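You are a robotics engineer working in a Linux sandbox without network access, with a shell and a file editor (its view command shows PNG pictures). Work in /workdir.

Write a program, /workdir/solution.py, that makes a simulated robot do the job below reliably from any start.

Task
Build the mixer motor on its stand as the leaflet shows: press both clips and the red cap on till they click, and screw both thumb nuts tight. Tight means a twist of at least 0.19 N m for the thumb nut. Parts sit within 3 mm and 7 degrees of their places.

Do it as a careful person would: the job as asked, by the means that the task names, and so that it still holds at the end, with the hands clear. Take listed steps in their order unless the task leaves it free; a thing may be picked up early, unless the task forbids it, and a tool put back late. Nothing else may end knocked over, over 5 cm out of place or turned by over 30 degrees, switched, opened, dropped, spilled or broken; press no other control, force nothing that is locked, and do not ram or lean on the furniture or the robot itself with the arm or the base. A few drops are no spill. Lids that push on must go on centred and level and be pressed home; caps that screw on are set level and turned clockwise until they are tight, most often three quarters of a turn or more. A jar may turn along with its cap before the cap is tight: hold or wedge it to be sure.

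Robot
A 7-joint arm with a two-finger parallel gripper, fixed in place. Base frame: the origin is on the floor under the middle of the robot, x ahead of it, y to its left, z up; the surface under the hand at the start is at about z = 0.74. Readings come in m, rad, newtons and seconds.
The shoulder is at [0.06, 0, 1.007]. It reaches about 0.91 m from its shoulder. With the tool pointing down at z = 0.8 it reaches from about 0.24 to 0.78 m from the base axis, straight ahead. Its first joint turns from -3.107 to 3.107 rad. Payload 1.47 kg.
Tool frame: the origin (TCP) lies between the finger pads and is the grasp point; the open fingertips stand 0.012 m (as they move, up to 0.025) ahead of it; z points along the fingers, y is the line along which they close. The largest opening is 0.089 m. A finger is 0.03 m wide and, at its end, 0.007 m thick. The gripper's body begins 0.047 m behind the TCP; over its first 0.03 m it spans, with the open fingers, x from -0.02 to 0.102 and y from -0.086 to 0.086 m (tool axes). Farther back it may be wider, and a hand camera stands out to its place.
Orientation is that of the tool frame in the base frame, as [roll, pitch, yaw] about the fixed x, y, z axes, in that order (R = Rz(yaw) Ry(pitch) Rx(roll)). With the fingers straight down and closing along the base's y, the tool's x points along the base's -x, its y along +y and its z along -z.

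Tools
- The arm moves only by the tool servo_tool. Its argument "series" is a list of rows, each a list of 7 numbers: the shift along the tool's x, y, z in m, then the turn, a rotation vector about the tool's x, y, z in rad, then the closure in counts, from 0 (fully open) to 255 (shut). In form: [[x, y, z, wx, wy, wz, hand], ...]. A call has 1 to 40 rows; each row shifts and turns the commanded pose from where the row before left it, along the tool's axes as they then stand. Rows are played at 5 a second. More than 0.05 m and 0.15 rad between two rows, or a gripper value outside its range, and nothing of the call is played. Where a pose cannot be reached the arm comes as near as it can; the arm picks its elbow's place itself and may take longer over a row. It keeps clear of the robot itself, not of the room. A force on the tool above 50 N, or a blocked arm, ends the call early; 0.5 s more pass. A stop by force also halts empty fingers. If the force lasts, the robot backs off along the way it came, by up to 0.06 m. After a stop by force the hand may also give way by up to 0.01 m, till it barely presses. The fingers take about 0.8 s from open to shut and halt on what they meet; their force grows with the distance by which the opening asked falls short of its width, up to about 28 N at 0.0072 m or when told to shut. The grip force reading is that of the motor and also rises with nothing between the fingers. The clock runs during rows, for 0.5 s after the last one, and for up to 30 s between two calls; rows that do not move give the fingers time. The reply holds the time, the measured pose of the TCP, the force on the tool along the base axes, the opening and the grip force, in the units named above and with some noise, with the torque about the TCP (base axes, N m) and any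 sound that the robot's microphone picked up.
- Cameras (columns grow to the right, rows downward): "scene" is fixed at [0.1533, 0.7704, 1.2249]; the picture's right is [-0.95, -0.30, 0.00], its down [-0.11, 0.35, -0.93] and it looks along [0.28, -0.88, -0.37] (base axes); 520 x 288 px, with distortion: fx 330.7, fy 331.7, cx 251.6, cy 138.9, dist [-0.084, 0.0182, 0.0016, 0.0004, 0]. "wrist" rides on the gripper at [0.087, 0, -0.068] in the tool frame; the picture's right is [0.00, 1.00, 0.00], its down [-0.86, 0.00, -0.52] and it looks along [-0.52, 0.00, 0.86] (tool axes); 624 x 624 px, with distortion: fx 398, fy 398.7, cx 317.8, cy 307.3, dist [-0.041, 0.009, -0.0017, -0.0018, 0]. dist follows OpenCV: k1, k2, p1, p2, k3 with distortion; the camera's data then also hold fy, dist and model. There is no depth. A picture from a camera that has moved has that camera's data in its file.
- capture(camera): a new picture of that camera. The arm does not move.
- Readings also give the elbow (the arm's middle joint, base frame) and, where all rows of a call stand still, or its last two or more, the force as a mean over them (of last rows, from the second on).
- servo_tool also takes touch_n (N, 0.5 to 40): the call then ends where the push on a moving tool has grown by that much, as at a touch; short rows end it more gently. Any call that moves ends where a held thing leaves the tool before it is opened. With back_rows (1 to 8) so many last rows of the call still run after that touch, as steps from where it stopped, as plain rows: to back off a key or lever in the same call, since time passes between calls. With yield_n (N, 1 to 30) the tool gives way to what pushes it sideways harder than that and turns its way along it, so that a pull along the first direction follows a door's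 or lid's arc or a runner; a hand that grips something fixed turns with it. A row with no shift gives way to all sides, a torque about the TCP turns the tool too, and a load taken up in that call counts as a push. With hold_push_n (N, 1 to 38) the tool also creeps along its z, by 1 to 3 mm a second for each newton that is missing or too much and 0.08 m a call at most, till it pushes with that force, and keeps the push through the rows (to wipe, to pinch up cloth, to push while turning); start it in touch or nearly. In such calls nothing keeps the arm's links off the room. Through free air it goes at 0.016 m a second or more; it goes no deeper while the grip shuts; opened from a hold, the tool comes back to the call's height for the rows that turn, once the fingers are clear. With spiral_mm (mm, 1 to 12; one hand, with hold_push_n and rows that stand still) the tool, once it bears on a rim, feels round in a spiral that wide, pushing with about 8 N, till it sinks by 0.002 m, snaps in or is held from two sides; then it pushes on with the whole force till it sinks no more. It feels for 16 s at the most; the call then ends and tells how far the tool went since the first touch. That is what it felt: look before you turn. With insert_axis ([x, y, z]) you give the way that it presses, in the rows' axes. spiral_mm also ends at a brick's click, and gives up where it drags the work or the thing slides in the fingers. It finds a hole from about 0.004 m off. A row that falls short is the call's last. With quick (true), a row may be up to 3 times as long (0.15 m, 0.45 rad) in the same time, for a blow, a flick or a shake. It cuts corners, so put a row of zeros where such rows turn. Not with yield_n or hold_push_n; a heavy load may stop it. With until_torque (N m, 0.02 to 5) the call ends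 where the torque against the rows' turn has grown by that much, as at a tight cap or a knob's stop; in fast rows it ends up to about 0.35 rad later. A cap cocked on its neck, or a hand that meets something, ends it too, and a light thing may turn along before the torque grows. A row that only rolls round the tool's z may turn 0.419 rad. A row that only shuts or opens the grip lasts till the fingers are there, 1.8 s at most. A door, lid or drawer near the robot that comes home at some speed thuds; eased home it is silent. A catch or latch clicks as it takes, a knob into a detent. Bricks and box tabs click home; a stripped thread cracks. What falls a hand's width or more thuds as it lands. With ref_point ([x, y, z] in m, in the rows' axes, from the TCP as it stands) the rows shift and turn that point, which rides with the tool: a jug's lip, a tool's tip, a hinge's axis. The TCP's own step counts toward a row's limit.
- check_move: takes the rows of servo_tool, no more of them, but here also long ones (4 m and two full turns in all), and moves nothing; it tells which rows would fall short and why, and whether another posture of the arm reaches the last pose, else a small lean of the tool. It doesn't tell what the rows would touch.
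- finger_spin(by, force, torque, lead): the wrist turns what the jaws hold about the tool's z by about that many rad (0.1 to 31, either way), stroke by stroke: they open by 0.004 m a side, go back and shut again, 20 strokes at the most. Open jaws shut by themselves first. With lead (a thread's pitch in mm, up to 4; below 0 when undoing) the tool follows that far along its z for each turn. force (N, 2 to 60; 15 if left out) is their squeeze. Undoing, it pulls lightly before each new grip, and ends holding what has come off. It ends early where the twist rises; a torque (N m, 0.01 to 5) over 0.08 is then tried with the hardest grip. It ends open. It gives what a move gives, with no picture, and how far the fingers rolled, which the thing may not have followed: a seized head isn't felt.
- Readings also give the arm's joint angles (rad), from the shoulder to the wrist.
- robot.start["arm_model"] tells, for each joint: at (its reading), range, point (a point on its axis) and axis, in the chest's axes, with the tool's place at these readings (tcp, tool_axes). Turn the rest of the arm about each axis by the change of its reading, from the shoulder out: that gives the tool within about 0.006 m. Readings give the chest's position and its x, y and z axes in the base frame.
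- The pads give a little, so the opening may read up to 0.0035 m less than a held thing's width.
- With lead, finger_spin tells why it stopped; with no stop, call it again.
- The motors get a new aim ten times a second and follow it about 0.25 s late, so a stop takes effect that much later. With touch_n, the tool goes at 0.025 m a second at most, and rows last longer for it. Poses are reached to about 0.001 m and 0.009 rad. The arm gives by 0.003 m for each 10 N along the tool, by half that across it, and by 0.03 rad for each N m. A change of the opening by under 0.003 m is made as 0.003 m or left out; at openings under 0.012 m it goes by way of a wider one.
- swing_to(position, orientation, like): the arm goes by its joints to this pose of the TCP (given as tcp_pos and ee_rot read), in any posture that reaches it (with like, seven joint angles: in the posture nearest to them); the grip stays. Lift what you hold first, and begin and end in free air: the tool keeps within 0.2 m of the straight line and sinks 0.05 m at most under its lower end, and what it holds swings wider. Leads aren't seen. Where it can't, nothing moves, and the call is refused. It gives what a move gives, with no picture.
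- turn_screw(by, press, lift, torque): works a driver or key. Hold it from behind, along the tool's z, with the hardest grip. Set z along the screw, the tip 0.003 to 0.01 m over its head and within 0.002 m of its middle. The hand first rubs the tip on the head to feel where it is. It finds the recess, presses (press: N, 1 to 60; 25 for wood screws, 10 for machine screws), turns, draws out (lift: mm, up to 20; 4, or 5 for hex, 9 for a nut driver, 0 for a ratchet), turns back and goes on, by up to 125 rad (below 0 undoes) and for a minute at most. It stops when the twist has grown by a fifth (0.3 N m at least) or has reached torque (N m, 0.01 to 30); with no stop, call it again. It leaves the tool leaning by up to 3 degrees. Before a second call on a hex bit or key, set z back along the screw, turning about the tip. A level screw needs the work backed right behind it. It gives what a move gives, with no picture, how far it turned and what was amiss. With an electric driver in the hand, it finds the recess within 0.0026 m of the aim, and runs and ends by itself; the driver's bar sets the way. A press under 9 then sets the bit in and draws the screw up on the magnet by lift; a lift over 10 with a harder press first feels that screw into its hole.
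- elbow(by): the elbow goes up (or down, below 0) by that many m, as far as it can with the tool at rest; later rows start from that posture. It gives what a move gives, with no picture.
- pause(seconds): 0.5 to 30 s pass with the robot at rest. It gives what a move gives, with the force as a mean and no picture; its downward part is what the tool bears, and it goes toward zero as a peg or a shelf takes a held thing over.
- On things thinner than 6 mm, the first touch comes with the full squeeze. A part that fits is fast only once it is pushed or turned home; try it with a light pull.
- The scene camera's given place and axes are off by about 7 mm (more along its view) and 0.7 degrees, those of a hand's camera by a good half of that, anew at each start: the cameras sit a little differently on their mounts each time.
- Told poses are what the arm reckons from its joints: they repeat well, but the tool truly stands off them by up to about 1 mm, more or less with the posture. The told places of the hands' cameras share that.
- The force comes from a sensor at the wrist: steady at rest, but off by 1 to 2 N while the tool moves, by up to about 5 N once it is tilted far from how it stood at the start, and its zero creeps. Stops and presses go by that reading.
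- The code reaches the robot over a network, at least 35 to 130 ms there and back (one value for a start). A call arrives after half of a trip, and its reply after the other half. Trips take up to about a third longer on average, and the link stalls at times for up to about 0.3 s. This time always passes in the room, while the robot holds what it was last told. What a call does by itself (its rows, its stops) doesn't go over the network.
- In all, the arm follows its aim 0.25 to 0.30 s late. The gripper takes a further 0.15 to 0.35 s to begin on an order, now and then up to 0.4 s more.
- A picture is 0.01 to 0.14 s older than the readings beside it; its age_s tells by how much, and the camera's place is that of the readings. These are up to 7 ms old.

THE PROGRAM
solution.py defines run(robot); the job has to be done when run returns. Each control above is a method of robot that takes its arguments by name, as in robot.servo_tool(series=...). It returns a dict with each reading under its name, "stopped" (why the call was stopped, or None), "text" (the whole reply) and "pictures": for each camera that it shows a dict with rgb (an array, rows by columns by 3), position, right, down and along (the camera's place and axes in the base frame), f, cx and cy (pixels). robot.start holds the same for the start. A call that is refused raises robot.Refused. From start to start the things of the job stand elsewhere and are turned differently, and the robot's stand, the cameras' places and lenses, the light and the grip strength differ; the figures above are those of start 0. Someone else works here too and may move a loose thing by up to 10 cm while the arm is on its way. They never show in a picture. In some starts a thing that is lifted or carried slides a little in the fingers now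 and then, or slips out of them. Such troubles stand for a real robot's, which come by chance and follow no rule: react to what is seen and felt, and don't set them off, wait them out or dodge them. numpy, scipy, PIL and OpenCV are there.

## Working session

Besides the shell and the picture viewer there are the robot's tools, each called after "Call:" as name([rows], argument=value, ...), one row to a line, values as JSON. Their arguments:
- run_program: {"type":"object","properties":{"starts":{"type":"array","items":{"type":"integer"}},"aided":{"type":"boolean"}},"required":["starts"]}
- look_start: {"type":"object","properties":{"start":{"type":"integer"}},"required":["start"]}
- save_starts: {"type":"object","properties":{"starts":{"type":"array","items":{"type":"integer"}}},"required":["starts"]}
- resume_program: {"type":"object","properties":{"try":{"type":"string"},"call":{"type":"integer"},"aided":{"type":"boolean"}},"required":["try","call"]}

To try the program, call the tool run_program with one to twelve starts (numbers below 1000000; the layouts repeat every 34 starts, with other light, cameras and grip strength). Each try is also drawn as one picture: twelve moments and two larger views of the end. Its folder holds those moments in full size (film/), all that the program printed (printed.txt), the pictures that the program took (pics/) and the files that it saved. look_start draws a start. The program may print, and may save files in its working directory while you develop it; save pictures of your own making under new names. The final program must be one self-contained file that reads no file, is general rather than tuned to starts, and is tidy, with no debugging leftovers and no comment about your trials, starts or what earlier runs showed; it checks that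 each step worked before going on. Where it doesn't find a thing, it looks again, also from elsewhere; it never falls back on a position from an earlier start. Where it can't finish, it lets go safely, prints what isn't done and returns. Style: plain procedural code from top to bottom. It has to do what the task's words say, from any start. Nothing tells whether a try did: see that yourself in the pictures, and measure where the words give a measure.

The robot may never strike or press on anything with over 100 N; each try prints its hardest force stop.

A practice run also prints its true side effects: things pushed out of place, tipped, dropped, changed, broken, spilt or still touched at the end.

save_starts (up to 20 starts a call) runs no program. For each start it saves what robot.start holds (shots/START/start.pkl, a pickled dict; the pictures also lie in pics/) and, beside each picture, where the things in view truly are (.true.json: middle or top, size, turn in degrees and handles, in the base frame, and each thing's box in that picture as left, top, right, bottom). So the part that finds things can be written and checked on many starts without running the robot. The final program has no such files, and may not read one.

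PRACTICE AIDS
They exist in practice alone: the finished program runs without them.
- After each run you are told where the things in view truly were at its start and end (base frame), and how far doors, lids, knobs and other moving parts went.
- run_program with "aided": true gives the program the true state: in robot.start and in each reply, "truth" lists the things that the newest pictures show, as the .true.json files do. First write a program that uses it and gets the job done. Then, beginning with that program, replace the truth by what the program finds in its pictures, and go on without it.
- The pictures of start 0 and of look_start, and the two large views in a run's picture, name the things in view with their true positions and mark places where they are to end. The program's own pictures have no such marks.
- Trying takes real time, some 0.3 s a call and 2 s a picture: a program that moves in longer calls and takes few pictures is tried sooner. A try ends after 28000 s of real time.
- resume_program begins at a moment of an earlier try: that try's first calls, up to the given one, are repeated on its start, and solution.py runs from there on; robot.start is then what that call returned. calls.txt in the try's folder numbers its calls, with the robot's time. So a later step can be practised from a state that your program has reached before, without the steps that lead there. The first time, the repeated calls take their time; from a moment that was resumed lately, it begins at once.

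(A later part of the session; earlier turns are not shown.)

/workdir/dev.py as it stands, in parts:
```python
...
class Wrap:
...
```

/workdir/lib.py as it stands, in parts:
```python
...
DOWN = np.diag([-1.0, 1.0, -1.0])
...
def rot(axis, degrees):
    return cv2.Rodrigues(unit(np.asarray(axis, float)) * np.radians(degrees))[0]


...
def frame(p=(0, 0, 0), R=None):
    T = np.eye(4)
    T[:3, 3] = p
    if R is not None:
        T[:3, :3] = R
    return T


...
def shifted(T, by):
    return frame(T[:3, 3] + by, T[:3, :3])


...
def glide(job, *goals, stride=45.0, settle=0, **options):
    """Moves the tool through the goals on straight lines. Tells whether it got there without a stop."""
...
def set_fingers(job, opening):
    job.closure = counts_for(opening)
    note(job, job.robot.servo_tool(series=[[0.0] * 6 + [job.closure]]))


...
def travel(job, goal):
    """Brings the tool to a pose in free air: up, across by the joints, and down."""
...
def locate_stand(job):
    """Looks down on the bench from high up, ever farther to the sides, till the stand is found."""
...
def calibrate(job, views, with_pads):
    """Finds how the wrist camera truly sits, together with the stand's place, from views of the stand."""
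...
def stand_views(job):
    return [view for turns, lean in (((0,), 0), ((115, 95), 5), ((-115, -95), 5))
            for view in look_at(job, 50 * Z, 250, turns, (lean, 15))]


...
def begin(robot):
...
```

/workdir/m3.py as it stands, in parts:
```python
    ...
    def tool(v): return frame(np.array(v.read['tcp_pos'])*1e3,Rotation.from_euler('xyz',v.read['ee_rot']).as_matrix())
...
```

```bash
cd /workdir && cat src/45_find.py src/50_look.py
```

```text
# ---------------------------------------------------------------- finding the parts in pictures

# Hues as the logarithms of red and of blue over green, counted from the hue of the mat.
HUES = {"ground": [(-0.02, -0.02), (0.01, 0.01), (0.1, -0.08), (0.2, -0.12), (0.29, -0.15), (0.33, -0.24)],
        "light": [(0.12, 0.09), (0.13, 0.02), (0.1, 0.18), (0.2, 0.08)],
        "brown": [(0.32, 0.02), (0.42, -0.04), (0.52, -0.13)],
        "copper": [(0.55, -0.3), (0.7, -0.55), (0.8, -0.8)],
        "brass": [(0.14, -0.3), (0.15, -0.55), (0.35, -0.6), (0.5, -1.0)],
        "red": [(0.75, 0.02), (1.0, -0.05)],
        "blue": [(-0.02, 0.33), (-0.2, 0.3), (-0.25, 0.55)],
        "dark": []}
COLOURS = list(HUES)
SURE, LIKELY = 0.54, 0.42


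def mat_colour(views):
    x, y = np.meshgrid(np.arange(-100, 420, 10), np.arange(-190, 80, 10))
    P = np.c_[x.ravel(), y.ravel(), 0 * x.ravel()]
    return np.median(np.vstack([sample(v.rgb, project(v, P)[unblocked(v, P)]) for v in views]), 0)


def colour_map(job, view):
    """The number of each pixel's colour."""
    if view.colours is None:
        level = np.log((cv2.GaussianBlur(view.rgb.astype(np.float32), (0, 0), 0.9) + 10) / (job.mat + 10).astype(np.float32))
        red, blue = level[..., 0] - level[..., 1], level[..., 2] - level[..., 1]
        line = np.arange(-128, 128) / 100
        table = np.argmin([np.min([np.hypot(line[:, None] - u, line - v) for u, v in hues], 0)
                           for hues in HUES.values() if hues], 0).astype(np.uint8)
        view.colours = table[tuple((hue * 100 + 128.5).clip(0, 255).astype(np.uint8) for hue in (red, blue))]
        grey = view.colours == COLOURS.index("light")
        black = (view.colours == COLOURS.index("ground")) & (level[..., 1] < -0.9) & (red < 0.2)
        view.colours[black | grey & (level[..., 1] < -0.15)] = COLOURS.index("dark")
    return view.colours


def coloured(numbers, names):
    return np.isin(np.arange(len(COLOURS)), [COLOURS.index(name) for name in names])[numbers]


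def hull_of(solid):
    """Points whose hull encloses a solid."""
    kind, (a, b, c, d, z0, z1) = solid
    if kind == "box":
        along = [np.linspace(low, high, int((high - low) / 40) + 2) for low, high in ((a, b), (c, d), (z0, z1))]
        return np.array(list(itertools.product(*along)))
    return np.array([(a + c * np.cos(t), b + c * np.sin(t), z) for t in np.arange(16) * np.pi / 8 for z in (z0, z1)])


def known_things(job, view, without):
    """All that is known to stand in the view, apart from the flat ground, as solids with their poses."""
    return (view.hand + [(STAND.solids[1:] + [LABEL], np.eye(4)), (BOARD.solids[1:], job.board), (LEAFLET, job.leaflet)]
            + [(p.kind.model.solids, view.tool @ job.in_hand if p is job.held else p.pose)
               for p in job.parts if p.pose is not None and not any(p is q for q in without)])


def aimed(job, view, centre, radius, without=()):
    """A copy of the view whose blockers are the known solids near its line of sight to a ball."""
    eye, near = view.pose[:3, 3], []
    share = np.linspace(0.1, 1.6, 61)
    along, room = eye + share[:, None] * (centre - eye), radius * share + 0.013 * np.linalg.norm(centre - eye)
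    for solids, T in known_things(job, view, without):
        near.append(([s for s in solids if np.any(distance_to([s], apply(inverse(T), along)) < room)], T))
    colour_map(job, view)
    return Record(**{**vars(view), "blockers": [pair for pair in near if pair[0]]})


def best_views(job, views, centre, radius, without=(), most=3):
    """The nearest views that show a ball well."""
    ball = centre + 0.6 * radius * np.vstack([np.eye(3), -np.eye(3)[:2], np.zeros((2, 3))])
    shown = [aimed(job, v, centre, 1.3 * radius + 8, without) for v in views if in_picture(v, project(v, centre), 12)]
    worth = [unblocked(v, ball).mean() ** 2 / np.linalg.norm(v.pose[:3, 3] - centre) * (unblocked(v, ball).mean() > 0.4) for v in shown]
    return [shown[i] for i in np.argsort(worth)[::-1][:most] if worth[i] > 0]


def overlap(kind, T, views):
    """How well the part's outline covers the pixels of its colours there: from 0 to 1."""
    centre, back, both, either, telling = middle_of(kind, T), inverse(T), 0, 20, 0
    u, v = np.meshgrid(*[np.linspace(-1, 1, 35)] * 2)
    disc = np.dstack([u, v])[np.hypot(u, v) <= 1] * (kind.radius + 3)
    for view in views:
        eye = view.pose[:3, 3]
        P = centre + disc @ turn_onto(Z, centre - eye)[:, :2].T
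        P = P[unblocked(view, P)]
        inside = hidden(kind.model.solids, apply(back, P + unit(P - eye) * kind.radius), apply(back, eye))
        ground = eye + (P - eye) * (eye[2] / np.maximum(eye[2] - P[:, 2:], 1))
        plain = np.all((ground[:, :2] > MAT_LOW + 3) & (ground[:, :2] < MAT_HIGH - 3), 1) & unblocked(view, ground)
        at = np.rint(project(view, P)).astype(int)
        numbers = view.colours[at[:, 1], at[:, 0]]
        painted = coloured(numbers, kind.colours)
        counted = plain | inside & (kind.colours[0] not in ("dark", "light", "blue"))
        both += np.sum(painted & inside & counted)
        either += np.sum((painted | inside) & counted) + 0.2 * np.sum(inside & ~counted)
        telling += np.sum(coloured(numbers, kind.colours[:1]) & inside)
    return both / either * min(telling / (0.06 * either), 1)


def likely_spots(job, kind, views, without=()):
    """Places where the views agree on a patch of the part's telling colour, the clearest first."""
    names, radius, heights = kind.spot
    cell = 2.0 if radius < 15 else 4.0
    x, y = np.meshgrid(*(np.arange(low - 20, high + 20, cell) for low, high in zip(MAT_LOW, MAT_HIGH)))
    level = job.floor[(x - MAP_LOW[0]).astype(int), (y - MAP_LOW[1]).astype(int)]
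    line = np.arange(-round(1.7 * radius / cell), round(1.7 * radius / cell) + 1) * cell
    r = np.hypot(line[:, None], line)
    inner, outer = ((part / part.sum()).astype(np.float32) for part in (r <= radius, (r > 1.25 * radius) & (r <= line[-1])))
    paints = []
    for view in views:
        paint = np.dstack([coloured(colour_map(job, view), names.split()), np.ones(view.rgb.shape[:2])]).astype(np.float32)
        for solids, T in known_things(job, view, without):
            for solid in solids if solids is not LEAFLET or kind.top < 100 else ():
                corners = np.maximum(apply(T, hull_of(solid)), (-np.inf, -np.inf, 0))
                corners = corners[(corners - view.pose[:3, 3]) @ view.pose[:3, 2] > 10]
                if len(corners):
                    cv2.fillConvexPoly(paint, cv2.convexHull(np.rint(project(view, corners)).astype(np.int32)), (0, 0))
        paints.append(paint)
    found = []
    for height in heights:
        places = np.dstack([x, y, np.where(level < 10, level, 0) + height]).astype(np.float32)
        total = np.zeros(x.shape + (2,), np.float32)
        for view, paint in zip(views, paints):
            pixels = project(view, places)
            total += sample(paint, pixels) * in_picture(view, pixels)[..., None]
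        within, round_it = cv2.filter2D(total, -1, inner), cv2.filter2D(total, -1, outer)
        glow = within[..., 0] / (within[..., 1] + 0.5) - round_it[..., 0] / (round_it[..., 1] + 0.2)
        glow[(level > places[..., 2]) | (np.abs(x) > MAT_HIGH[0] + 5) | (y < MAT_LOW[1] - 5)] = 0
        peaks = (glow == cv2.dilate(glow, (r <= radius + 4).astype(np.uint8))) & (glow > 0.06)
        found += zip(glow[peaks], places[peaks].astype(float))
    spots = []
    for _, place in sorted(found, key=lambda pair: -pair[0]):
        if all(np.linalg.norm((place - other)[:2]) > radius for other in spots):
            spots.append(place)
    return spots


def laid(job, kind, R, place):
    """The part turned by R, with its anchor over a place, lowered onto the fixtures."""
    T = frame(place - R @ kind.anchor, R)
    return shifted(T, -height_over(job.floor, apply(T, kind.skin)) * Z)


def lying_turns(kind, tilts):
    """The different ways in which a part may be turned, as it lies flat or is tilted from that."""
    step = np.clip(170 / kind.radius, 4, 15)
    kept, marks = kind.turns.setdefault(tilts, []), np.zeros((0, 3, 3))
    if kept:
        return kept
    for tilt, up in itertools.product(tilts, kind.rests[:1 if any(tilts) and kind.radius > 25 else None]):
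        for side, yaw in itertools.product(range(0, 360, 15) if tilt else (0,), np.arange(0, 360, 15 if tilt else step)):
            R = rot(rot(Z, side) @ X, tilt) @ rot(Z, yaw) @ turn_onto(up, Z)
            alike = marks[:, :, 2] @ R[:, 2] if kind.round else (np.einsum("nij,ij->n", marks, R) - 1) / 2
            if not np.any(alike > np.cos(np.radians((1.2 * step + 3 if kind.round else 24) if tilt else 0.9 * step))):
                kept.append(R)
                marks = np.concatenate([marks, [R @ S[:3, :3] for S in kind.same]])
    return kept


def settled(job, kind, T, views):
    """Fits a part near the pose T, lying flat if it nearly does. Gives a score from 0 to 1, and the pose."""
    T, match = fit(kind.model, T, views, (3, 3, 2, 12, 12, 12), (4, 3, 3, 2, 2, 2), pivot=kind.middle)
    results = [(np.sqrt(match * overlap(kind, T, views)) - 0.03, T)]
    for up, S in itertools.product(kind.rests, kind.same):
        up = S[:3, :3] @ up
        if kind.round:
            up = rot(Z, heading(T[2, :3])) @ np.array([np.hypot(up[0], up[1]), 0, up[2]])
        if between(T[:3, :3] @ up, Z) < 12:
            flat = laid(job, kind, turn_onto(T[:3, :3] @ up, Z) @ T[:3, :3], apply(T, kind.anchor))
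            flat, match = fit(kind.model, flat, views, (2, 2, 0.3, 0, 0, 8), (3, 2, 2), pivot=kind.middle)
            results.append((np.sqrt(match * overlap(kind, flat, views)), flat))
            break
    return max(results, key=lambda pair: pair[0])


def pose_near(job, kind, place, views, turns, radius):
    """The best of the given turns for a part near a place, as (score, pose)."""
    poses = [laid(job, kind, R, place) for R in turns]
    poses = [T for T in poses if apply(T, kind.skin)[:, 2].min() < 23]
    tried = sweep(kind.model, poses, views, radius, 1.0 if radius < 10 else 1.5, 1.2)[:12]
    tried = sorted(tried, key=lambda pair: -pair[0] - overlap(kind, pair[1], views))
    best = []
    for _, T in tried:
        if len(best) < 3 and all(difference(kind, T, other)[1] > 20 for other in best):
            best.append(T)
    return max([settled(job, kind, T, views) for T in best] + [(0.0, None)], key=lambda pair: pair[0])


def find_fixture(model, near, views, spread):
    """Finds the board or the leaflet round its usual place by its outline."""
    shown = sorted(views, key=lambda view: -len(seen_edges(model, near, view)[0]))[:4]
    poses = [frame(near[:3, 3] + (x, y, 0), rot(Z, yaw) @ near[:3, :3]) for yaw in np.arange(-7.5, 8, 1.5)
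             for x in range(-spread, spread + 1, 25) for y in (-25, 0, 25)]
    fits = [fit(model, T, shown, (5, 5, 0.5, 0, 0, 2)) for _, T in sweep(model, poses, shown, 18, 2, 1.5)[:4]]
    return max(fits, key=lambda pair: pair[1])[0]


def best_pose(job, part, place, views, radius):
    """The part's pose near a place: lying flat, or else leaning on something. Gives (score, pose)."""
    kind = part.kind
    shown = best_views(job, views, place, kind.radius, [part])
    if not shown:
        return 0.0, None
    best = pose_near(job, kind, place, shown, lying_turns(kind, (0,)), radius)
    i, j = (place[:2] - MAP_LOW).astype(int)
    reach = int(kind.radius + 4)
    uneven = np.ptp(job.floor[i - reach:i + reach, j - reach:j + reach]) > 2
    if (best[0] > 0.25 or kind is ARMATURE) and best[0] < (0.8 if uneven else SURE):
        best = max(best, pose_near(job, kind, place, shown, lying_turns(kind, (22, 43)), radius), key=lambda pair: pair[0])
    return best


def stands_free(job, part, T):
    """Tells whether a part at T would keep out of all other known things."""
    others = [(p.kind, p.pose) for p in job.parts if p.pose is not None and p is not part and p is not job.held]
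    mine = apply(T, part.kind.skin[::3])
    return all(np.linalg.norm(middle_of(part.kind, T) - middle_of(kind, other)) > 0.4 * min(kind.radius, part.kind.radius)
               and np.mean(distance_to(kind.model.solids, apply(inverse(other), mine)) < 0) < 0.08 for kind, other in others)


def find_parts(job, views):
    """Looks in the views for all parts whose place is not known."""
    for kind in KINDS:
        missing = [part for part in job.parts if part.kind is kind and part.pose is None]
        if not missing:
            continue
        found = []
        for place in likely_spots(job, kind, views)[:len(missing) + 4]:
            found.append(best_pose(job, missing[0], place, views, 0.3 * kind.spot[1] + 5))
            if sum(score > SURE for score, _ in found) >= len(missing):
                break
        job.log.append((kind.name, [round(score, 2) for score, _ in found]))
        for score, T in sorted(found, key=lambda pair: -pair[0]):
            if missing and score > LIKELY and stands_free(job, missing[0], T):
                missing[0].score = score
                missing.pop(0).pose = T


# ---------------------------------------------------------------- looking at the bench

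def place_view(job, view):
    """Sets the camera's pose on the bench, and where the hand hides the view."""
    view.pose = job.from_base @ view.told @ job.mount_error
    view.tool = job.from_base @ view.told @ inverse(job.mount)
    view.blockers = view.hand = [(fingers(view.opening - 0.6) + linkage(view.opening) + BODY[:1], view.tool)]
    return view


def look(job):
    view = make_view(job.robot.capture(camera="wrist")["pictures"]["wrist"])
    view.opening = job.opening
    job.mounts.append(inverse(job.tool) @ job.from_base @ view.told)
    if not job.calibrated:
        job.mount = frame(np.mean(job.mounts, 0)[:3, 3], Rotation.from_matrix(np.array(job.mounts)[:, :3, :3]).mean().as_matrix())
    return place_view(job, view)


def view_pose(job, target, distance, facing, lean):
    """The tool's pose that has the target in the middle of the picture.

    The camera stands off the tool toward the heading `facing`; lean swings the fingers that way.
    """
    R = rot(Z, facing + 180) @ rot(Y, lean) @ DOWN
    return frame(target - R @ (job.mount[:3, 3] + distance * job.mount[:3, 2]), R)


def look_at(job, target, distance, turns=(0,), leans=(31,)):
    """Takes a picture of the target from the first of these poses that is free and in reach."""
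    ground, points = obstacles(job, [job.held]), load_points(job)
    outward = heading(shoulder_way(job, target))
    for farther, lean, turn in itertools.product((0, 40, 90), leans, turns):
        T = view_pose(job, target, distance + farther, outward + turn, lean)
        joints = posture(job, T)
        if joints is not None and arm_room(job, ground, joints) > 10 and height_over(ground(10), apply(T, points)) > 20:
            travel(job, T)
            return [look(job)]
    return []


def rebase(job, T, views):
    """Makes the pose T the origin of the bench axes."""
    back = inverse(T)
    job.from_base, job.aim, job.tool = back @ job.from_base, back @ job.aim, back @ job.tool
    for view in views:
        place_view(job, view)


def locate_stand(job):
    """Looks down on the bench from high up, ever farther to the sides, till the stand is found."""
    shoulder = shoulder_place(job) * (1, 1, 0)
    ahead = heading(job.tool[:3, 3] - shoulder)
    glide(job, shifted(job.aim, max(390 - job.aim[2, 3], 0) * Z))
    for height, aside in itertools.product((500, 440), (0, -40, 40, -80, 80)):
        T = view_pose(job, shoulder + 500 * rot(Z, ahead + aside) @ X, height, ahead + aside, 31)
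        swing(job, T, posture(job, T))
        view = look(job)
        stand, match = find_stand(view, shoulder)
        if match > 0.45:
            rebase(job, stand, [view])
            return view
    give_up("the stand was not found")


def pad_edges(job, views):
    """Where the tip and the far edge of each open pad show: their middles on the hand, pixels and normals."""
    y, z = views[0].opening / 2 + 0.4, tip_ahead(views[0].opening)
    camera = Record(**{**vars(views[0]), "pose": job.mount @ job.mount_error})
    tone, steps, found = np.mean([view.tone for view in views], (0, 3)), np.arange(-14, 14, 0.25), []
    for k, (a, b) in itertools.product(SIDES, [((10, y, z - 1.8), (-10, y, z - 1.8)), ((-14.9, y, z - 6), (-14.9, y, z - 30))]):
        P = np.linspace(a, b, 13) * (1, k, 1)
        pixels, normals = edge_pixels(camera, np.eye(4), P, k * unit(P[0] - P[1]))
        profile = sample(tone, pixels[:, None] + normals[:, None] * steps[:, None]).mean(0)
        found.append((P[6], pixels[6] + normals[6] * steps[2 + np.argmax(profile[4:] - profile[:-4])], normals[6]))
    return camera, *map(np.array, zip(*found))


def calibrate(job, views, with_pads):
    """Finds how the wrist camera truly sits, together with the stand's place, from views of the stand."""
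    seen, marks = [], STAND.points[::12]
    for view in views:
        if in_picture(view, project(view, (0, 0, 20)), 60):
            T = sweep(STAND, [frame(R=rot(Z, yaw)) for yaw in (-2, 0, 2)], [view], 4 if with_pads else 12, 1.0)[0][1]
            T, match = fit(STAND, T, [view], (5, 5, 4, 1, 1, 2), (4, 3, 2, 2))
            if match > 0.4:
                seen.append((view, project(view, apply(T, marks))))
    if len(seen) < 3:
        give_up("too few good views of the stand")
    camera, pads, pixels, normals = pad_edges(job, views)

    def misses(x):
        error, stand = nudged(np.eye(4), x[:6]), nudged(np.eye(4), np.r_[x[6:9], 0, 0, x[9]])
        camera.pose = job.mount @ error
        out = [x[:6] / (4, 4, 4, 0.5, 0.5, 0.5), [x[10]]]
        out += [((project(camera, pads) - pixels) * normals).sum(1) * with_pads] * 40
        for view, wanted in seen:
            view.pose = job.from_base @ view.told @ error
            out.append((project(view, apply(stand, marks * (1 + x[10] / 100))) - wanted).ravel())
        return np.concatenate(out)

    x = least_squares(misses, np.zeros(11), loss="soft_l1", f_scale=0.4).x
    job.mount_error, job.calibrated = nudged(np.eye(4), x[:6]), True
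    rebase(job, nudged(np.eye(4), np.r_[x[6:9], 0, 0, x[9]]), views)
    return x


def stand_views(job):
    return [view for turns, lean in (((0,), 0), ((115, 95), 5), ((-115, -95), 5))
            for view in look_at(job, 50 * Z, 250, turns, (lean, 15))]


def bench_views(job):
    """Pictures from above that cover the mat."""
    spots = [(-290, -130), (-300, 100), (-60, 0), (280, 90), (280, -130), (0, -150)]
    return [view for x, y in spots for view in look_at(job, np.array([x, y, 0.0]), 300, (0,), (22, 10, 35, 0, 45))]


def begin(robot):
    model = robot.start["arm_model"]
    chest = frame(np.array(robot.start["chest position"]) * 1000)
    arm = Record(chest=chest, at=np.array(model["at"]), limits=np.array(model["range"]),
                 points=np.array(model["point"]) * 1000, axes=unit(np.array(model["axis"])),
                 tool=frame(np.array(model["tcp"]) * 1000,
                            Rotation.from_matrix(np.array(model["tool_axes"]).T).as_matrix()))
    job = Record(robot=robot, arm=arm, from_base=frame(-MAT_HEIGHT * Z), closure=0, held=None, parts=[],
                 board=BOARD_NEAR, leaflet=LEAFLET_NEAR, mount_error=np.eye(4), calibrated=False)
    note(job, robot.start)
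    job.aim = job.tool
    job.mount = inverse(job.tool) @ job.from_base @ make_view(robot.start["pictures"]["wrist"]).told
    job.mounts = [job.mount]
    job.floor = fixture_map(job)
    return job
```

```bash
cd /workdir && cat src/60_plan.py offline.py dev.py data.py solution.py
```

```text
# ---------------------------------------------------------------- planning how to take a part and set it down

LEANS = (0, 10, -10, 20, -20, 25, -25, 30, -30, 35, -35, 40, -40, 45, 50, 55, 60)
# Where the middle of a grip may lie on the pad, counted from the middle of the fingertip.
PAD_PLACES = np.array([(x, 0, -depth) for x in range(-15, 16, 3)
                       for depth in (-11, -8, -6, -4, -2.5, -1, 0.5, 2, 3.3, 4.6, 6, 8, 10, 13, 16)], np.float32)
TIP_ROOM = 0.6


def site(job, part, T, fall=0.0, ground=None):
    """A place where a part lies or is to lie. fall is how far above it the part may be let go."""
    bare = ground or obstacles(job, [part])
    return Record(pose=T, fall=fall, bare=bare, full=obstacles(job, extra=[(part.kind.model.solids, T)], over=bare),
                  rooms={}, postures={}, picks=None)


def lean_of(R):
    return between(R[:3, 2], -Z)


def room_at(where, R, centre, width, gap):
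    """For each place on the pad: the hand's height over all that is below it, and whether it is a close thing."""
    key = (R * 200).round().astype(int).tobytes(), centre.round().astype(int).tobytes(), width, gap
    if key not in where.rooms:
        origins = (centre - (PAD_PLACES + tip_ahead(width) * Z) @ R.T).astype(np.float32)
        shut, (opened, rest) = hand_points(round(width))[0], hand_points(round(width + 2 * gap))

        def least(points, ground, margin):
            P = points @ R.T.astype(np.float32)
            P = P[height_over(ground(30), (P + origins.mean(0))[:, None]) < 30]
            return height_over(ground(margin), P + origins[:, None]) if len(P) else np.full(len(origins), 30.0)

        room = np.min([least(shut, where.bare, 1) - TIP_ROOM, least(opened, where.full, 1) - TIP_ROOM,
                       least(rest, where.full, 3) - 3], 0)
        ample = np.minimum(least(opened[::2], where.bare, 3), least(rest[::2], where.bare, 8) - 8)
        where.rooms[key] = origins, room, ample
    return where.rooms[key]


def joints_at(job, where, T):
    """The arm's posture at T, if it can work there and straight above."""
    key = (T[:3, :3] * 200).round().astype(int).tobytes(), (T[:3, 3] / 15).round().astype(int).tobytes()
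    if key not in where.postures:
        joints = posture(job, T)
        good = (joints is not None and abs(joints[5]) > 0.15 and arm_room(job, where.full, joints) > 0
                and posture(job, shifted(T, 70 * Z)) is not None)
        where.postures[key] = joints if good else None
    return where.postures[key]


def pinches(kind, T):
    """The ways to set the hand to a part at T with the line of closing level, the plainest first."""
    found = []
    for grip_ in kind.grips:
        lines = [grip_.across, -grip_.across] if grip_.across is not None else [
            rot(Z, a + (heading(T[2, :3]) if lean_of(T) < 178 else -heading(T[:3, 0]))) @ X for a in range(0, 360, 15)]
        for line in lines:
            y = T[:3, :3] @ line
            if abs(y[2]) < 0.2:
                z = unit(y * y[2] - Z)
                found += [Record(grip=grip_, line=line, R=np.c_[np.cross(y, z), y, z] @ rot(Y, lean), costs=None,
                                 cost=grip_.cost + (lean / 22) ** 2 + 8 * abs(y[2])) for lean in LEANS]
    return sorted(found, key=lambda pinch: pinch.cost)


def pinch_costs(job, kind, start, pinch):
    """For each place on the pad, what speaks against taking the part so: infinite where it can't be done."""
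    if pinch.costs is None:
        grip_, T = pinch.grip, start.pose
        to_tool, centre = pinch.R.T @ T[:3, :3], apply(T, grip_.centre)
        face = np.array([u * grip_.reach[0] * np.cross(Z, pinch.line) + v * grip_.reach[1] * Z
                         for u in np.linspace(-1, 1, 7) for v in np.linspace(-1, 1, 15)]) @ to_tool.T + PAD_PLACES[:, None]
        inward = np.minimum(14.5 - np.abs(face[..., 0]), -1.5 - face[..., 2])
        bite = inward.max(1)
        held_at = np.sum(face * (inward > 0)[..., None], 1) / np.maximum(np.sum(inward > 0, 1), 1)[:, None]
        lever = np.linalg.norm(np.cross(held_at - PAD_PLACES - (kind.middle - grip_.centre) @ to_tool.T, to_tool[:, 2]), axis=1)
        costs = np.where(bite > 1.4, 12 / np.clip(bite, 1, 12) + 0.04 * np.abs(PAD_PLACES[:, 0]) + 0.01 * lever, np.inf)
        skin = (kind.skin - grip_.centre) @ to_tool.T
        skin = skin[np.abs(skin[:, 1]) > grip_.width / 2 + 1.2]
        if len(skin):
            skin = skin[::len(skin) // 300 + 1] + (PAD_PLACES + tip_ahead(grip_.width) * Z)[:, None]
            costs[distance_to(fingers(grip_.width), skin).min(1) < 1.5] = np.inf
        pinch.costs, pinch.gaps = np.full(len(costs), np.inf), np.zeros(len(costs))
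        for gap, extra in ((6, 0), (3, 1.5)):
            pinch.origins, room, ample = room_at(start, pinch.R, centre, grip_.width, gap)
            now = np.where(room > 0, costs + extra + 3 * (ample < 0), np.inf)
            pinch.gaps[now < pinch.costs] = gap
            pinch.costs = np.minimum(pinch.costs, now)
        if pinch.costs.min() < np.inf and joints_at(job, start, frame(pinch.origins[pinch.costs.argmin()], pinch.R)) is None:
            pinch.costs[:] = np.inf
    return pinch.costs


def alike_poses(kind, T):
    """All poses in which a part counts as being at T."""
    spins = [frame(R=rot(Z, a)) for a in range(0, 360, 15)] if kind.round else [np.eye(4)]
    return [T @ S @ spin for S in kind.same for spin in spins]


def best_move(job, kind, start, goal, limit=30.0):
    """The best way to take a part at one site and set it down at another, or None."""
    start.picks = start.picks or pinches(kind, start.pose)
    ends, best = np.array(alike_poses(kind, goal.pose)), None
    for pinch in start.picks:
        if pinch.cost + 1 > limit:
            break
        turn = angle_of(job.aim[:3, :3].T @ pinch.R) / 150
        turned = ends[:, :3, :3] @ start.pose[:3, :3].T @ pinch.R
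        leans = np.degrees(np.arccos(np.clip(-turned[:, 2, 2], -1, 1)))
        plain = pinch.cost + turn + (leans / 22) ** 2 + (3 - np.einsum("nij,ij->n", turned, pinch.R)) / 6
        for i in np.argsort(plain):
            if leans[i] > 66 or abs(turned[i, 2, 1]) > 0.3 or plain[i] + 1 > limit:
                continue
            if plain[i] + pinch_costs(job, kind, start, pinch).min() > limit:
                break
            origins, room, ample = room_at(goal, turned[i], apply(ends[i], pinch.grip.centre), pinch.grip.width, 3)
            lift = np.maximum(-room, 0)
            costs = np.where(lift <= goal.fall, plain[i] + pinch.costs + 5 * lift / (goal.fall + 2) + 2 * (ample + lift < 0), np.inf)
            j = costs.argmin()
            if costs[j] < limit and joints_at(job, goal, frame(origins[j] + lift[j] * Z, turned[i])) is not None:
                limit = costs[j]
                best = Record(cost=costs[j], goal=goal, end=ends[i], pick=frame(pinch.origins[j], pinch.R), grip=pinch.grip,
                              gap=pinch.gaps[j], lift=lift[j], place=frame(origins[j] + lift[j] * Z, turned[i]),
                              room=room_at(start, pinch.R, apply(start.pose, pinch.grip.centre), pinch.grip.width, pinch.gaps[j])[1][j])
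    return best


def free_spots(job, part, ground, count=4):
    """Level places with room round them, within easy reach and away from the stand."""
    x, y = np.meshgrid(np.arange(MAT_LOW[0] + 50, MAT_HIGH[0] - 50, 8), np.arange(MAT_LOW[1] + 45, 120, 8))
    i, j = (x - MAP_LOW[0]).astype(int), (y - MAP_LOW[1]).astype(int)
    level, reach = job.floor[i, j], int(part.kind.radius + 8)
    flat = (ground(reach)[i, j] < level + 0.5) & (-widened(-job.floor, reach)[i, j] > level - 0.5) & (level < 10)
    shoulder = shoulder_place(job)
    worth = -np.abs(np.hypot(x - shoulder[0], y - shoulder[1]) - 500) / 100 - 3 * (np.hypot(x, y) < 140) - 0.5 * (level > 1)
    for margin, height in ((reach + 15, 10), (reach + 35, 10), (80, 20), (120, 40), (170, 60)):
        worth += ground(margin)[i, j] < height
    spots = []
    for place in np.dstack([x, y, level])[flat][np.argsort(-worth[flat])]:
        if len(spots) < count and all(np.linalg.norm(place - other) > 70 for other in spots):
            spots.append(place)
    return spots


def tilt_of(kind, T):
    """How far a part at T is from standing as it does in the motor."""
    return min(between((T @ S)[:3, 2], Z) for S in kind.same)


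def rest_sites(job, part, T, spots, ground, upright_only=False):
    """Places to set a part down on the way, those that leave it nearest to upright first."""
    kind = part.kind
    rests = sorted((turn_onto(up, Z) for up in kind.rests if kind is not ARMATURE), key=lambda R: tilt_of(kind, frame(R=R)))
    for R in rests[:1 if upright_only else None]:
        if tilt_of(kind, frame(R=R)) < tilt_of(kind, T) + 30:
            yaws = (0,) if kind.round and abs(R[2, 2]) > 0.99 else (0, 90, 180, 270, 45, 135, 225, 315)
            for spot in spots:
                poses = []
                for yaw in yaws:
                    pose = laid(job, kind, rot(Z, heading(shoulder_way(job, spot)) + yaw) @ R, spot)
                    if all(difference(kind, pose, other)[1] > 5 for other in poses):
                        poses.append(pose)
                        yield site(job, part, pose, 5.0, ground)


def next_move(job, part, seat):
    """Straight to the seat if that is easy; else to a resting place from which the way is open."""
    kind, ground = part.kind, obstacles(job, [part])
    start = site(job, part, part.pose, ground=ground)
    goal = seat and site(job, part, seat.pose, seat.fall, ground)
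    direct = goal and best_move(job, kind, start, goal)
    if direct and direct.cost < 17:
        return direct
    spots, fallback = free_spots(job, part, ground), None
    for rest in rest_sites(job, part, part.pose, spots, ground):
        move = best_move(job, kind, start, rest)
        if move and (not goal or best_move(job, kind, rest, goal, 17) or tilt_of(kind, rest.pose) > 5 and any(
                best_move(job, kind, rest, later) for later in rest_sites(job, part, rest.pose, spots[:2], ground, True))):
            return move if not direct or move.cost < direct.cost else direct
        if move and not fallback and tilt_of(kind, rest.pose) < tilt_of(kind, part.pose) - 30:
            fallback = move
    return direct or fallback


from data import *
import time,sys,os
SH={'red cap':'cap','brush plate':'plate','air baffle':'baffle','thumb nut':'nut'}
def make(s):
    R=Record(start=load(s)); job=begin(R)
    if os.path.exists(f'tmp/found{s}.pkl'):
        j,_=survey(s); job.from_base=j.from_base; job.board,job.leaflet,poses=pickle.load(open(f'tmp/found{s}.pkl','rb'))
        job.floor=fixture_map(job); job.parts=[Record(kind=k,pose=None,fitted=False) for k in KINDS for _ in range(k.count)]
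        for p,T in zip(job.parts,poses): p.pose=T
    else:
        T=pickle.load(open('tmp/ST.pkl','rb'))[s]; T=T.copy(); T[2,3]=740; job.from_base=inverse(T); job.parts=[]
        K={SH.get(k.name,k.name):k for k in KINDS}
        for t in things(s,job):
            k=K[t.name]; R=rot(Z,t.yaw)@rot(Y,t.tilt if t.tilt>=85 else 0)
            job.parts.append(Record(kind=k,pose=laid(job,k,R,t.c),fitted=False))
    note(job,R.start if hasattr(R,'start') else load(s)); job.aim=job.tool
    return job
def one(s):
    job=make(s); out=f'{s}: '; t0=time.process_time()
    for seat in SEATS:
        P=[p for p in job.parts if p.kind is seat.kind and not p.fitted and p.pose is not None]
        if not P:
            job.parts.append(Record(kind=seat.kind,pose=seat.pose,fitted=True)); continue
        p=P[0]; txt=''
        for n in range(4):
            t1=time.process_time(); m=next_move(job,p,seat); dt=time.process_time()-t1
            if not m: txt+=f'FAIL at {middle_of(p.kind,p.pose).round()} tilt{tilt_of(p.kind,p.pose):.0f} {dt:.0f}s'; break
            done=m.goal.pose is seat.pose
            if V or not done or m.cost>10 or n: txt+=f'({m.cost:.0f} w{m.grip.width:.0f} L{lean_of(m.pick):.0f}>{lean_of(m.place):.0f} lift{m.lift:.0f}'+(f' t{tilt_of(p.kind,p.pose):.0f}>{tilt_of(p.kind,m.end):.0f}' if not done or tilt_of(p.kind,p.pose)>5 else '')+(f' {dt:.0f}s' if dt>3 else '')+')'
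            p.pose=m.goal.pose; job.aim=m.place
            if done: break
        p.pose=seat.pose; p.fitted=True
        if txt: out+=f' {SH.get(p.kind.name,p.kind.name)}{txt}'
    return out+f' [{time.process_time()-t0:.0f}s]'
V='-v' in sys.argv
if __name__=='__main__':
    from multiprocessing import Pool
    for o in Pool(2).imap(one,[int(a) for a in sys.argv[1:] if a!='-v'] or range(34)): print(o,flush=True)
"""development wrapper: logs calls, keeps pictures"""
import pickle, time, numpy as np, cv2
class Wrap:
    def __init__(s,robot,verbose=True):
        s.r=robot; s.Refused=robot.Refused; s.start=robot.start; s.n=0; s.t0=time.time(); s.verbose=verbose; s.npic=0
    def __getattr__(s,name):
        f=getattr(s.r,name)
        def call(**k):
            s.n+=1
            r=f(**k)
            if s.verbose and name!='capture':
                x={a:b for a,b in r.items() if a not in ('stopped','text','time_s','tcp_pos','ee_rot','contact_force','moment','grip_width','grasp_force','joint angles','elbow',"joints allow a turn about the tool's z of",'chest position','chest axes','truth','pictures')}
                o={a:b for a,b in k.items() if a not in('series','like','position','orientation')}
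                print(f"   [{s.n}] {name} {len(k.get('series',[])) or ''} {o or ''} t={r.get('time_s')} rt={time.time()-s.t0:.0f} p={r.get('tcp_pos')} F={r.get('contact_force')} w={r.get('grip_width')} g={r.get('grasp_force')} q={r.get('joint angles')}",x or '',flush=True)
            elif s.verbose: print(f"   [{s.n}] capture",flush=True)
            return r
        return call
def slim(v):
    d={k:x for k,x in vars(v).items() if k not in('tone','rgb','colours','fields')}; d['png']=cv2.imencode('.png',v.rgb)[1]; return d
def fat(d):
    from types import SimpleNamespace
    d=dict(d); rgb=cv2.imdecode(d.pop('png'),1)
    return SimpleNamespace(rgb=rgb,colours=None,fields={},tone=cv2.GaussianBlur(np.sqrt(rgb.astype(np.float32)+12)*20,(0,0),0.7),**d)
def state(job): return {k:v for k,v in vars(job).items() if k not in('robot','floor','reply')}
from lib import *; from tools import *; import dev, pickle, glob
NAMES={'motor bearing':'bearing','mixer armature':'armature','air baffle':'baffle','wound stator':'stator','insulating collar':'collar','brush plate':'plate','motor brush':'brush','copper choke':'choke','bearing bridge':'bridge','brush clip':'clip','thumb nut':'nut','bearing cap':'cap'}
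def surveys():
    out={}
    for f in sorted(glob.glob('/workdir/runs/*/survey.pkl')): out[int(f.split('start')[1].split('/')[0])]=f
    return out
def survey(s,f=None):
    st,V=pickle.load(open(f or f'/workdir/tmp/sv{s}.pkl','rb')); job=Record(**st); V=[dev.fat(v) for v in V]
    return job,V
def things(s,job):
    out=[]
    for t in truth(s%34):
        if t['name'] in NAMES: out.append(Record(name=NAMES[t['name']],c=apply(job.from_base,np.array(t['centre'])*1000),tilt=t['tilt'],yaw=t['yaw']+heading(job.from_base[:3,0]),z=np.array(t['foot_top_z'])*1000-740))
    return out
def crop(v,c,half,size):
    p=project(v,c); h=half*398/np.linalg.norm(c-v.pose[:3,3]); k=size/(2*h); o=p-h
    return cv2.warpAffine(v.rgb,np.array([[k,0,-k*o[0]],[0,k,-k*o[1]]]),(size,size),flags=cv2.INTER_CUBIC)
def seeing(V,c):
    return sorted([v for v in V if unblocked(v,c[None])[0] and in_picture(v,project(v,c),15)],key=lambda v:np.linalg.norm(v.pose[:3,3]-c))
import sys; sys.path.insert(0,'/workdir')
from lib import *
import dev, pickle
def run(robot):
    job=begin(dev.Wrap(robot))
    V=[locate_stand(job)]
    print('stand',inverse(job.from_base)[:3,3])
    V+=stand_views(job)
    V+=bench_views(job)
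    try:
        calibrate(job,V)
    finally:
        pickle.dump((dev.state(job),[dev.slim(v) for v in V]),open('survey.pkl','wb'))
    print(' '*3000+'.')
```

```bash
cd /workdir && cat mk.sh tools.py && ls runs | tail -5 && cat runs/009_start1/calls.txt | head -20 && cat > solution.py <<'EOF'
import sys; sys.path.insert(0,'/workdir')
from lib import *
import dev, pickle
def run(robot):
    job=begin(dev.Wrap(robot,False))
    V=[locate_stand(job)]
    V+=stand_views(job)
    calibrate(job,V,False); calibrate(job,V,True)
    set_fingers(job,26)
    print('opening',job.opening)
    for yaw,dx in [(0,0),(15,0),(25,0),(35,0),(45,0),(55,0),(25,8),(35,8),(25,-8),(35,-8),(0,-12),(0,12),(90,0)]:
        R=rot(Z,yaw)@DOWN
        T=frame(R@np.array([dx,0,0])+Z*125,R)
        if yaw==0 and dx==0: travel(job,shifted(T,70*Z))
        glide(job,shifted(T,(20 if yaw<90 else 50)*Z)) if yaw<90 else glide(job,shifted(job.aim,50*Z),shifted(T,50*Z))
        ok=glide(job,shifted(T,-75*Z),touch_n=3)
        r=job.reply; M=job.tool[:3,:3].T@job.from_base[:3,:3]@np.array(r['moment']); F=job.tool[:3,:3].T@job.from_base[:3,:3]@np.array(r['contact_force'])
        print(yaw,dx,'stud top at tool z',round(job.tool[2,3]-148,1),'F',F.round(1),'M',M.round(3),r['stopped'])
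        glide(job,shifted(T,20*Z))
    print(' '*3000+'.')
EOF
```

```text
#!/bin/bash
cd /workdir; cat src/*.py > lib.py
import pickle, json, numpy as np, cv2
def load(s):
    return pickle.load(open(f'/workdir/shots/{s}/start.pkl','rb'))
def truth(s):
    a=json.load(open(f'/workdir/shots/{s}/pics/000_scene.true.json'))['things']
    b=json.load(open(f'/workdir/shots/{s}/pics/000_wrist.true.json'))['things']
    out=list(a)
    for t in b:
        if not any(t['centre']==u['centre'] for u in out): out.append(t)
    return out
def montage(ims, cols, path):
    h=max(i.shape[0] for i in ims); w=max(i.shape[1] for i in ims)
    rows=(len(ims)+cols-1)//cols
    M=np.zeros((rows*h,cols*w,3),np.uint8)
    for k,i in enumerate(ims):
        M[(k//cols)*h:(k//cols)*h+i.shape[0],(k%cols)*w:(k%cols)*w+i.shape[1]]=i
    cv2.imwrite(path,M[...,::-1])
009_start26
009_start30
009_start31
009_start32
009_start7
1 1.0 s servo_tool
2 4.7 s swing_to
3 4.8 s capture
4 7.8 s swing_to
5 7.9 s capture
6 11.1 s swing_to
7 11.1 s capture
8 16.6 s swing_to
9 16.6 s capture
10 19.9 s swing_to
11 20.0 s capture
12 21.8 s swing_to
13 21.9 s capture
14 23.4 s swing_to
15 23.5 s capture
16 25.6 s swing_to
17 25.6 s capture
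18 27.3 s swing_to
19 27.4 s capture
20 29.1 s swing_to
```

Call:
run_program(starts=[0])

```text
start 0: the program ran to its end; ended at 103 s after 52 calls; force stops 0; side effects: none; picture: runs/010_start0/film.png
truly, at the start (base frame, m): motor bearing middle [0.367, 0.229, 0.744], turned 9.0 degrees; motor bearing middle [0.373, 0.073, 0.744], turned 116.0 degrees; mixer armature middle [0.539, 0.228, 0.81], turned -50.0 degrees; air baffle middle [0.523, -0.403, 0.755], turned 84.0 degrees; wound stator middle [0.424, -0.182, 0.767], turned 118.0 degrees; insulating collar middle [0.421, -0.349, 0.749], turned 85.0 degrees; brush plate middle [0.693, -0.489, 0.746], turned 102.0 degrees; motor brush middle [0.436, 0.188, 0.757], turned -133.0 degrees; copper choke middle [0.427, 0.103, 0.758], turned -145.0 degrees; motor brush middle [0.664, 0.102, 0.748], turned 82.0 degrees; copper choke middle [0.479, 0.238, 0.749], turned -103.0 degrees; bearing bridge middle [0.539, -0.496, 0.757], turned 7.0 degrees; brush clip middle [0.477, 0.213, 0.749], turned -86.0 degrees; thumb nut middle [0.404, -0.086, 0.754], turned 43.0 degrees; brush clip middle [0.572, 0.126, 0.755], turned 74.0 degrees; thumb nut middle [0.585, -0.296, 0.754], turned -134.0 degrees
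truly, at the end (base frame, m): motor bearing middle [0.367, 0.229, 0.744], turned 9.0 degrees; motor bearing middle [0.373, 0.073, 0.744], turned 116.0 degrees; mixer armature middle [0.539, 0.228, 0.81], turned -50.0 degrees; air baffle middle [0.523, -0.403, 0.755], turned 84.0 degrees; wound stator middle [0.424, -0.182, 0.767], turned 118.0 degrees; insulating collar middle [0.421, -0.349, 0.749], turned 85.0 degrees; motor brush middle [0.436, 0.188, 0.757], turned -133.0 degrees; copper choke middle [0.427, 0.103, 0.758], turned -145.0 degrees; motor brush middle [0.664, 0.102, 0.748], turned 82.0 degrees; copper choke middle [0.479, 0.238, 0.749], turned -103.0 degrees; bearing bridge middle [0.539, -0.496, 0.757], turned 7.0 degrees; brush clip middle [0.477, 0.213, 0.749], turned -86.0 degrees; thumb nut middle [0.404, -0.086, 0.754], turned 43.0 degrees; brush clip middle [0.572, 0.126, 0.755], turned 74.0 degrees; thumb nut middle [0.585, -0.296, 0.754], turned -134.0 degrees; bearing cap middle [0.631, 0.194, 0.752], turned -80.0 degrees
                                                                                                                                                                                                                                                                                                                                                                                                                                                                                                                                                                                                                                                                                                                                                                                                                                                                                                                                                                                                                                                                                                                                                                                                                                                                                                                                                                                  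                                                                                                                                                                                                                                                                                                                                                                                                                                                                                                                                                                                                                                                                                                                                                                                                                                                                                                                                                                                                                                                                                                                                                                                                                .
```

```bash
cd /workdir && head -c 2500 runs/010_start0/printed.txt; ls runs/010_start0
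```

```text
opening 25.9
0 0 stud top at tool z -82.4 F [ 0.7 -0.5 -1.2] M [-0.039 -0.1    0.01 ] stopped in row 3: the force on the tool changed by as much as was asked; the commanded pose now lies on the row's line, as far along as the tool got
15 0 stud top at tool z -82.5 F [ 0.1 -0.1 -0.6] M [-0.004 -0.022  0.   ] stopped in row 3: the force on the tool changed by as much as was asked; the commanded pose now lies on the row's line, as far along as the tool got
25 0 stud top at tool z -82.4 F [-0.   0.  -0.2] M [-0.004  0.009  0.   ] stopped in row 3: the force on the tool changed by as much as was asked; the commanded pose now lies on the row's line, as far along as the tool got
35 0 stud top at tool z -92.5 F [-0.7 -0.   0. ] M [0.052 0.012 0.12 ] stopped in row 3: the force on the tool changed by as much as was asked; the commanded pose now lies on the row's line, as far along as the tool got
45 0 stud top at tool z -47.4 F [ 0.7 -0.8 -1.2] M [-0.078  0.007 -0.04 ] stopped in row 2: the force on the tool changed by as much as was asked; the commanded pose now lies on the row's line, as far along as the tool got
55 0 stud top at tool z -47.3 F [ 0.8 -0.8 -0.8] M [-0.075 -0.021 -0.04 ] stopped in row 2: the force on the tool changed by as much as was asked; the commanded pose now lies on the row's line, as far along as the tool got
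25 8 stud top at tool z -47.3 F [ 0.1 -0.5 -0.4] M [-0.045  0.001 -0.01 ] stopped in row 2: the force on the tool changed by as much as was asked; the commanded pose now lies on the row's line, as far along as the tool got
35 8 stud top at tool z -47.3 F [ 0.5 -0.9 -1.1] M [-0.075  0.02  -0.03 ] stopped in row 2: the force on the tool changed by as much as was asked; the commanded pose now lies on the row's line, as far along as the tool got
25 -8 stud top at tool z -76.1 F [ 0.4 -0.1 -0.1] M [-0.009 -0.004  0.02 ] stopped in row 3: the force on the tool changed by as much as was asked; the commanded pose now lies on the row's line, as far along as the tool got
35 -8 stud top at tool z -53.2 F [ 0.3 -0.3  0.1] M [-0.025 -0.017 -0.01 ] stopped in row 2: the force on the tool changed by as much as was asked; the commanded pose now lies on the row's line, as far along as the tool got
0 -12 stud top at tool z -78.2 F [ 0.5 -0.2 -0. ] M [ 0.   -0.02 -0.  ] stopped in row 3: the force on the tool changed by as much as was asked; the commanded pose now lies on the row's line, as far along as the tool got
0 12 stud top at tool z -47.0 F [-0.  calls.txt
film
film.png
pics
printed.txt
solution.py
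```

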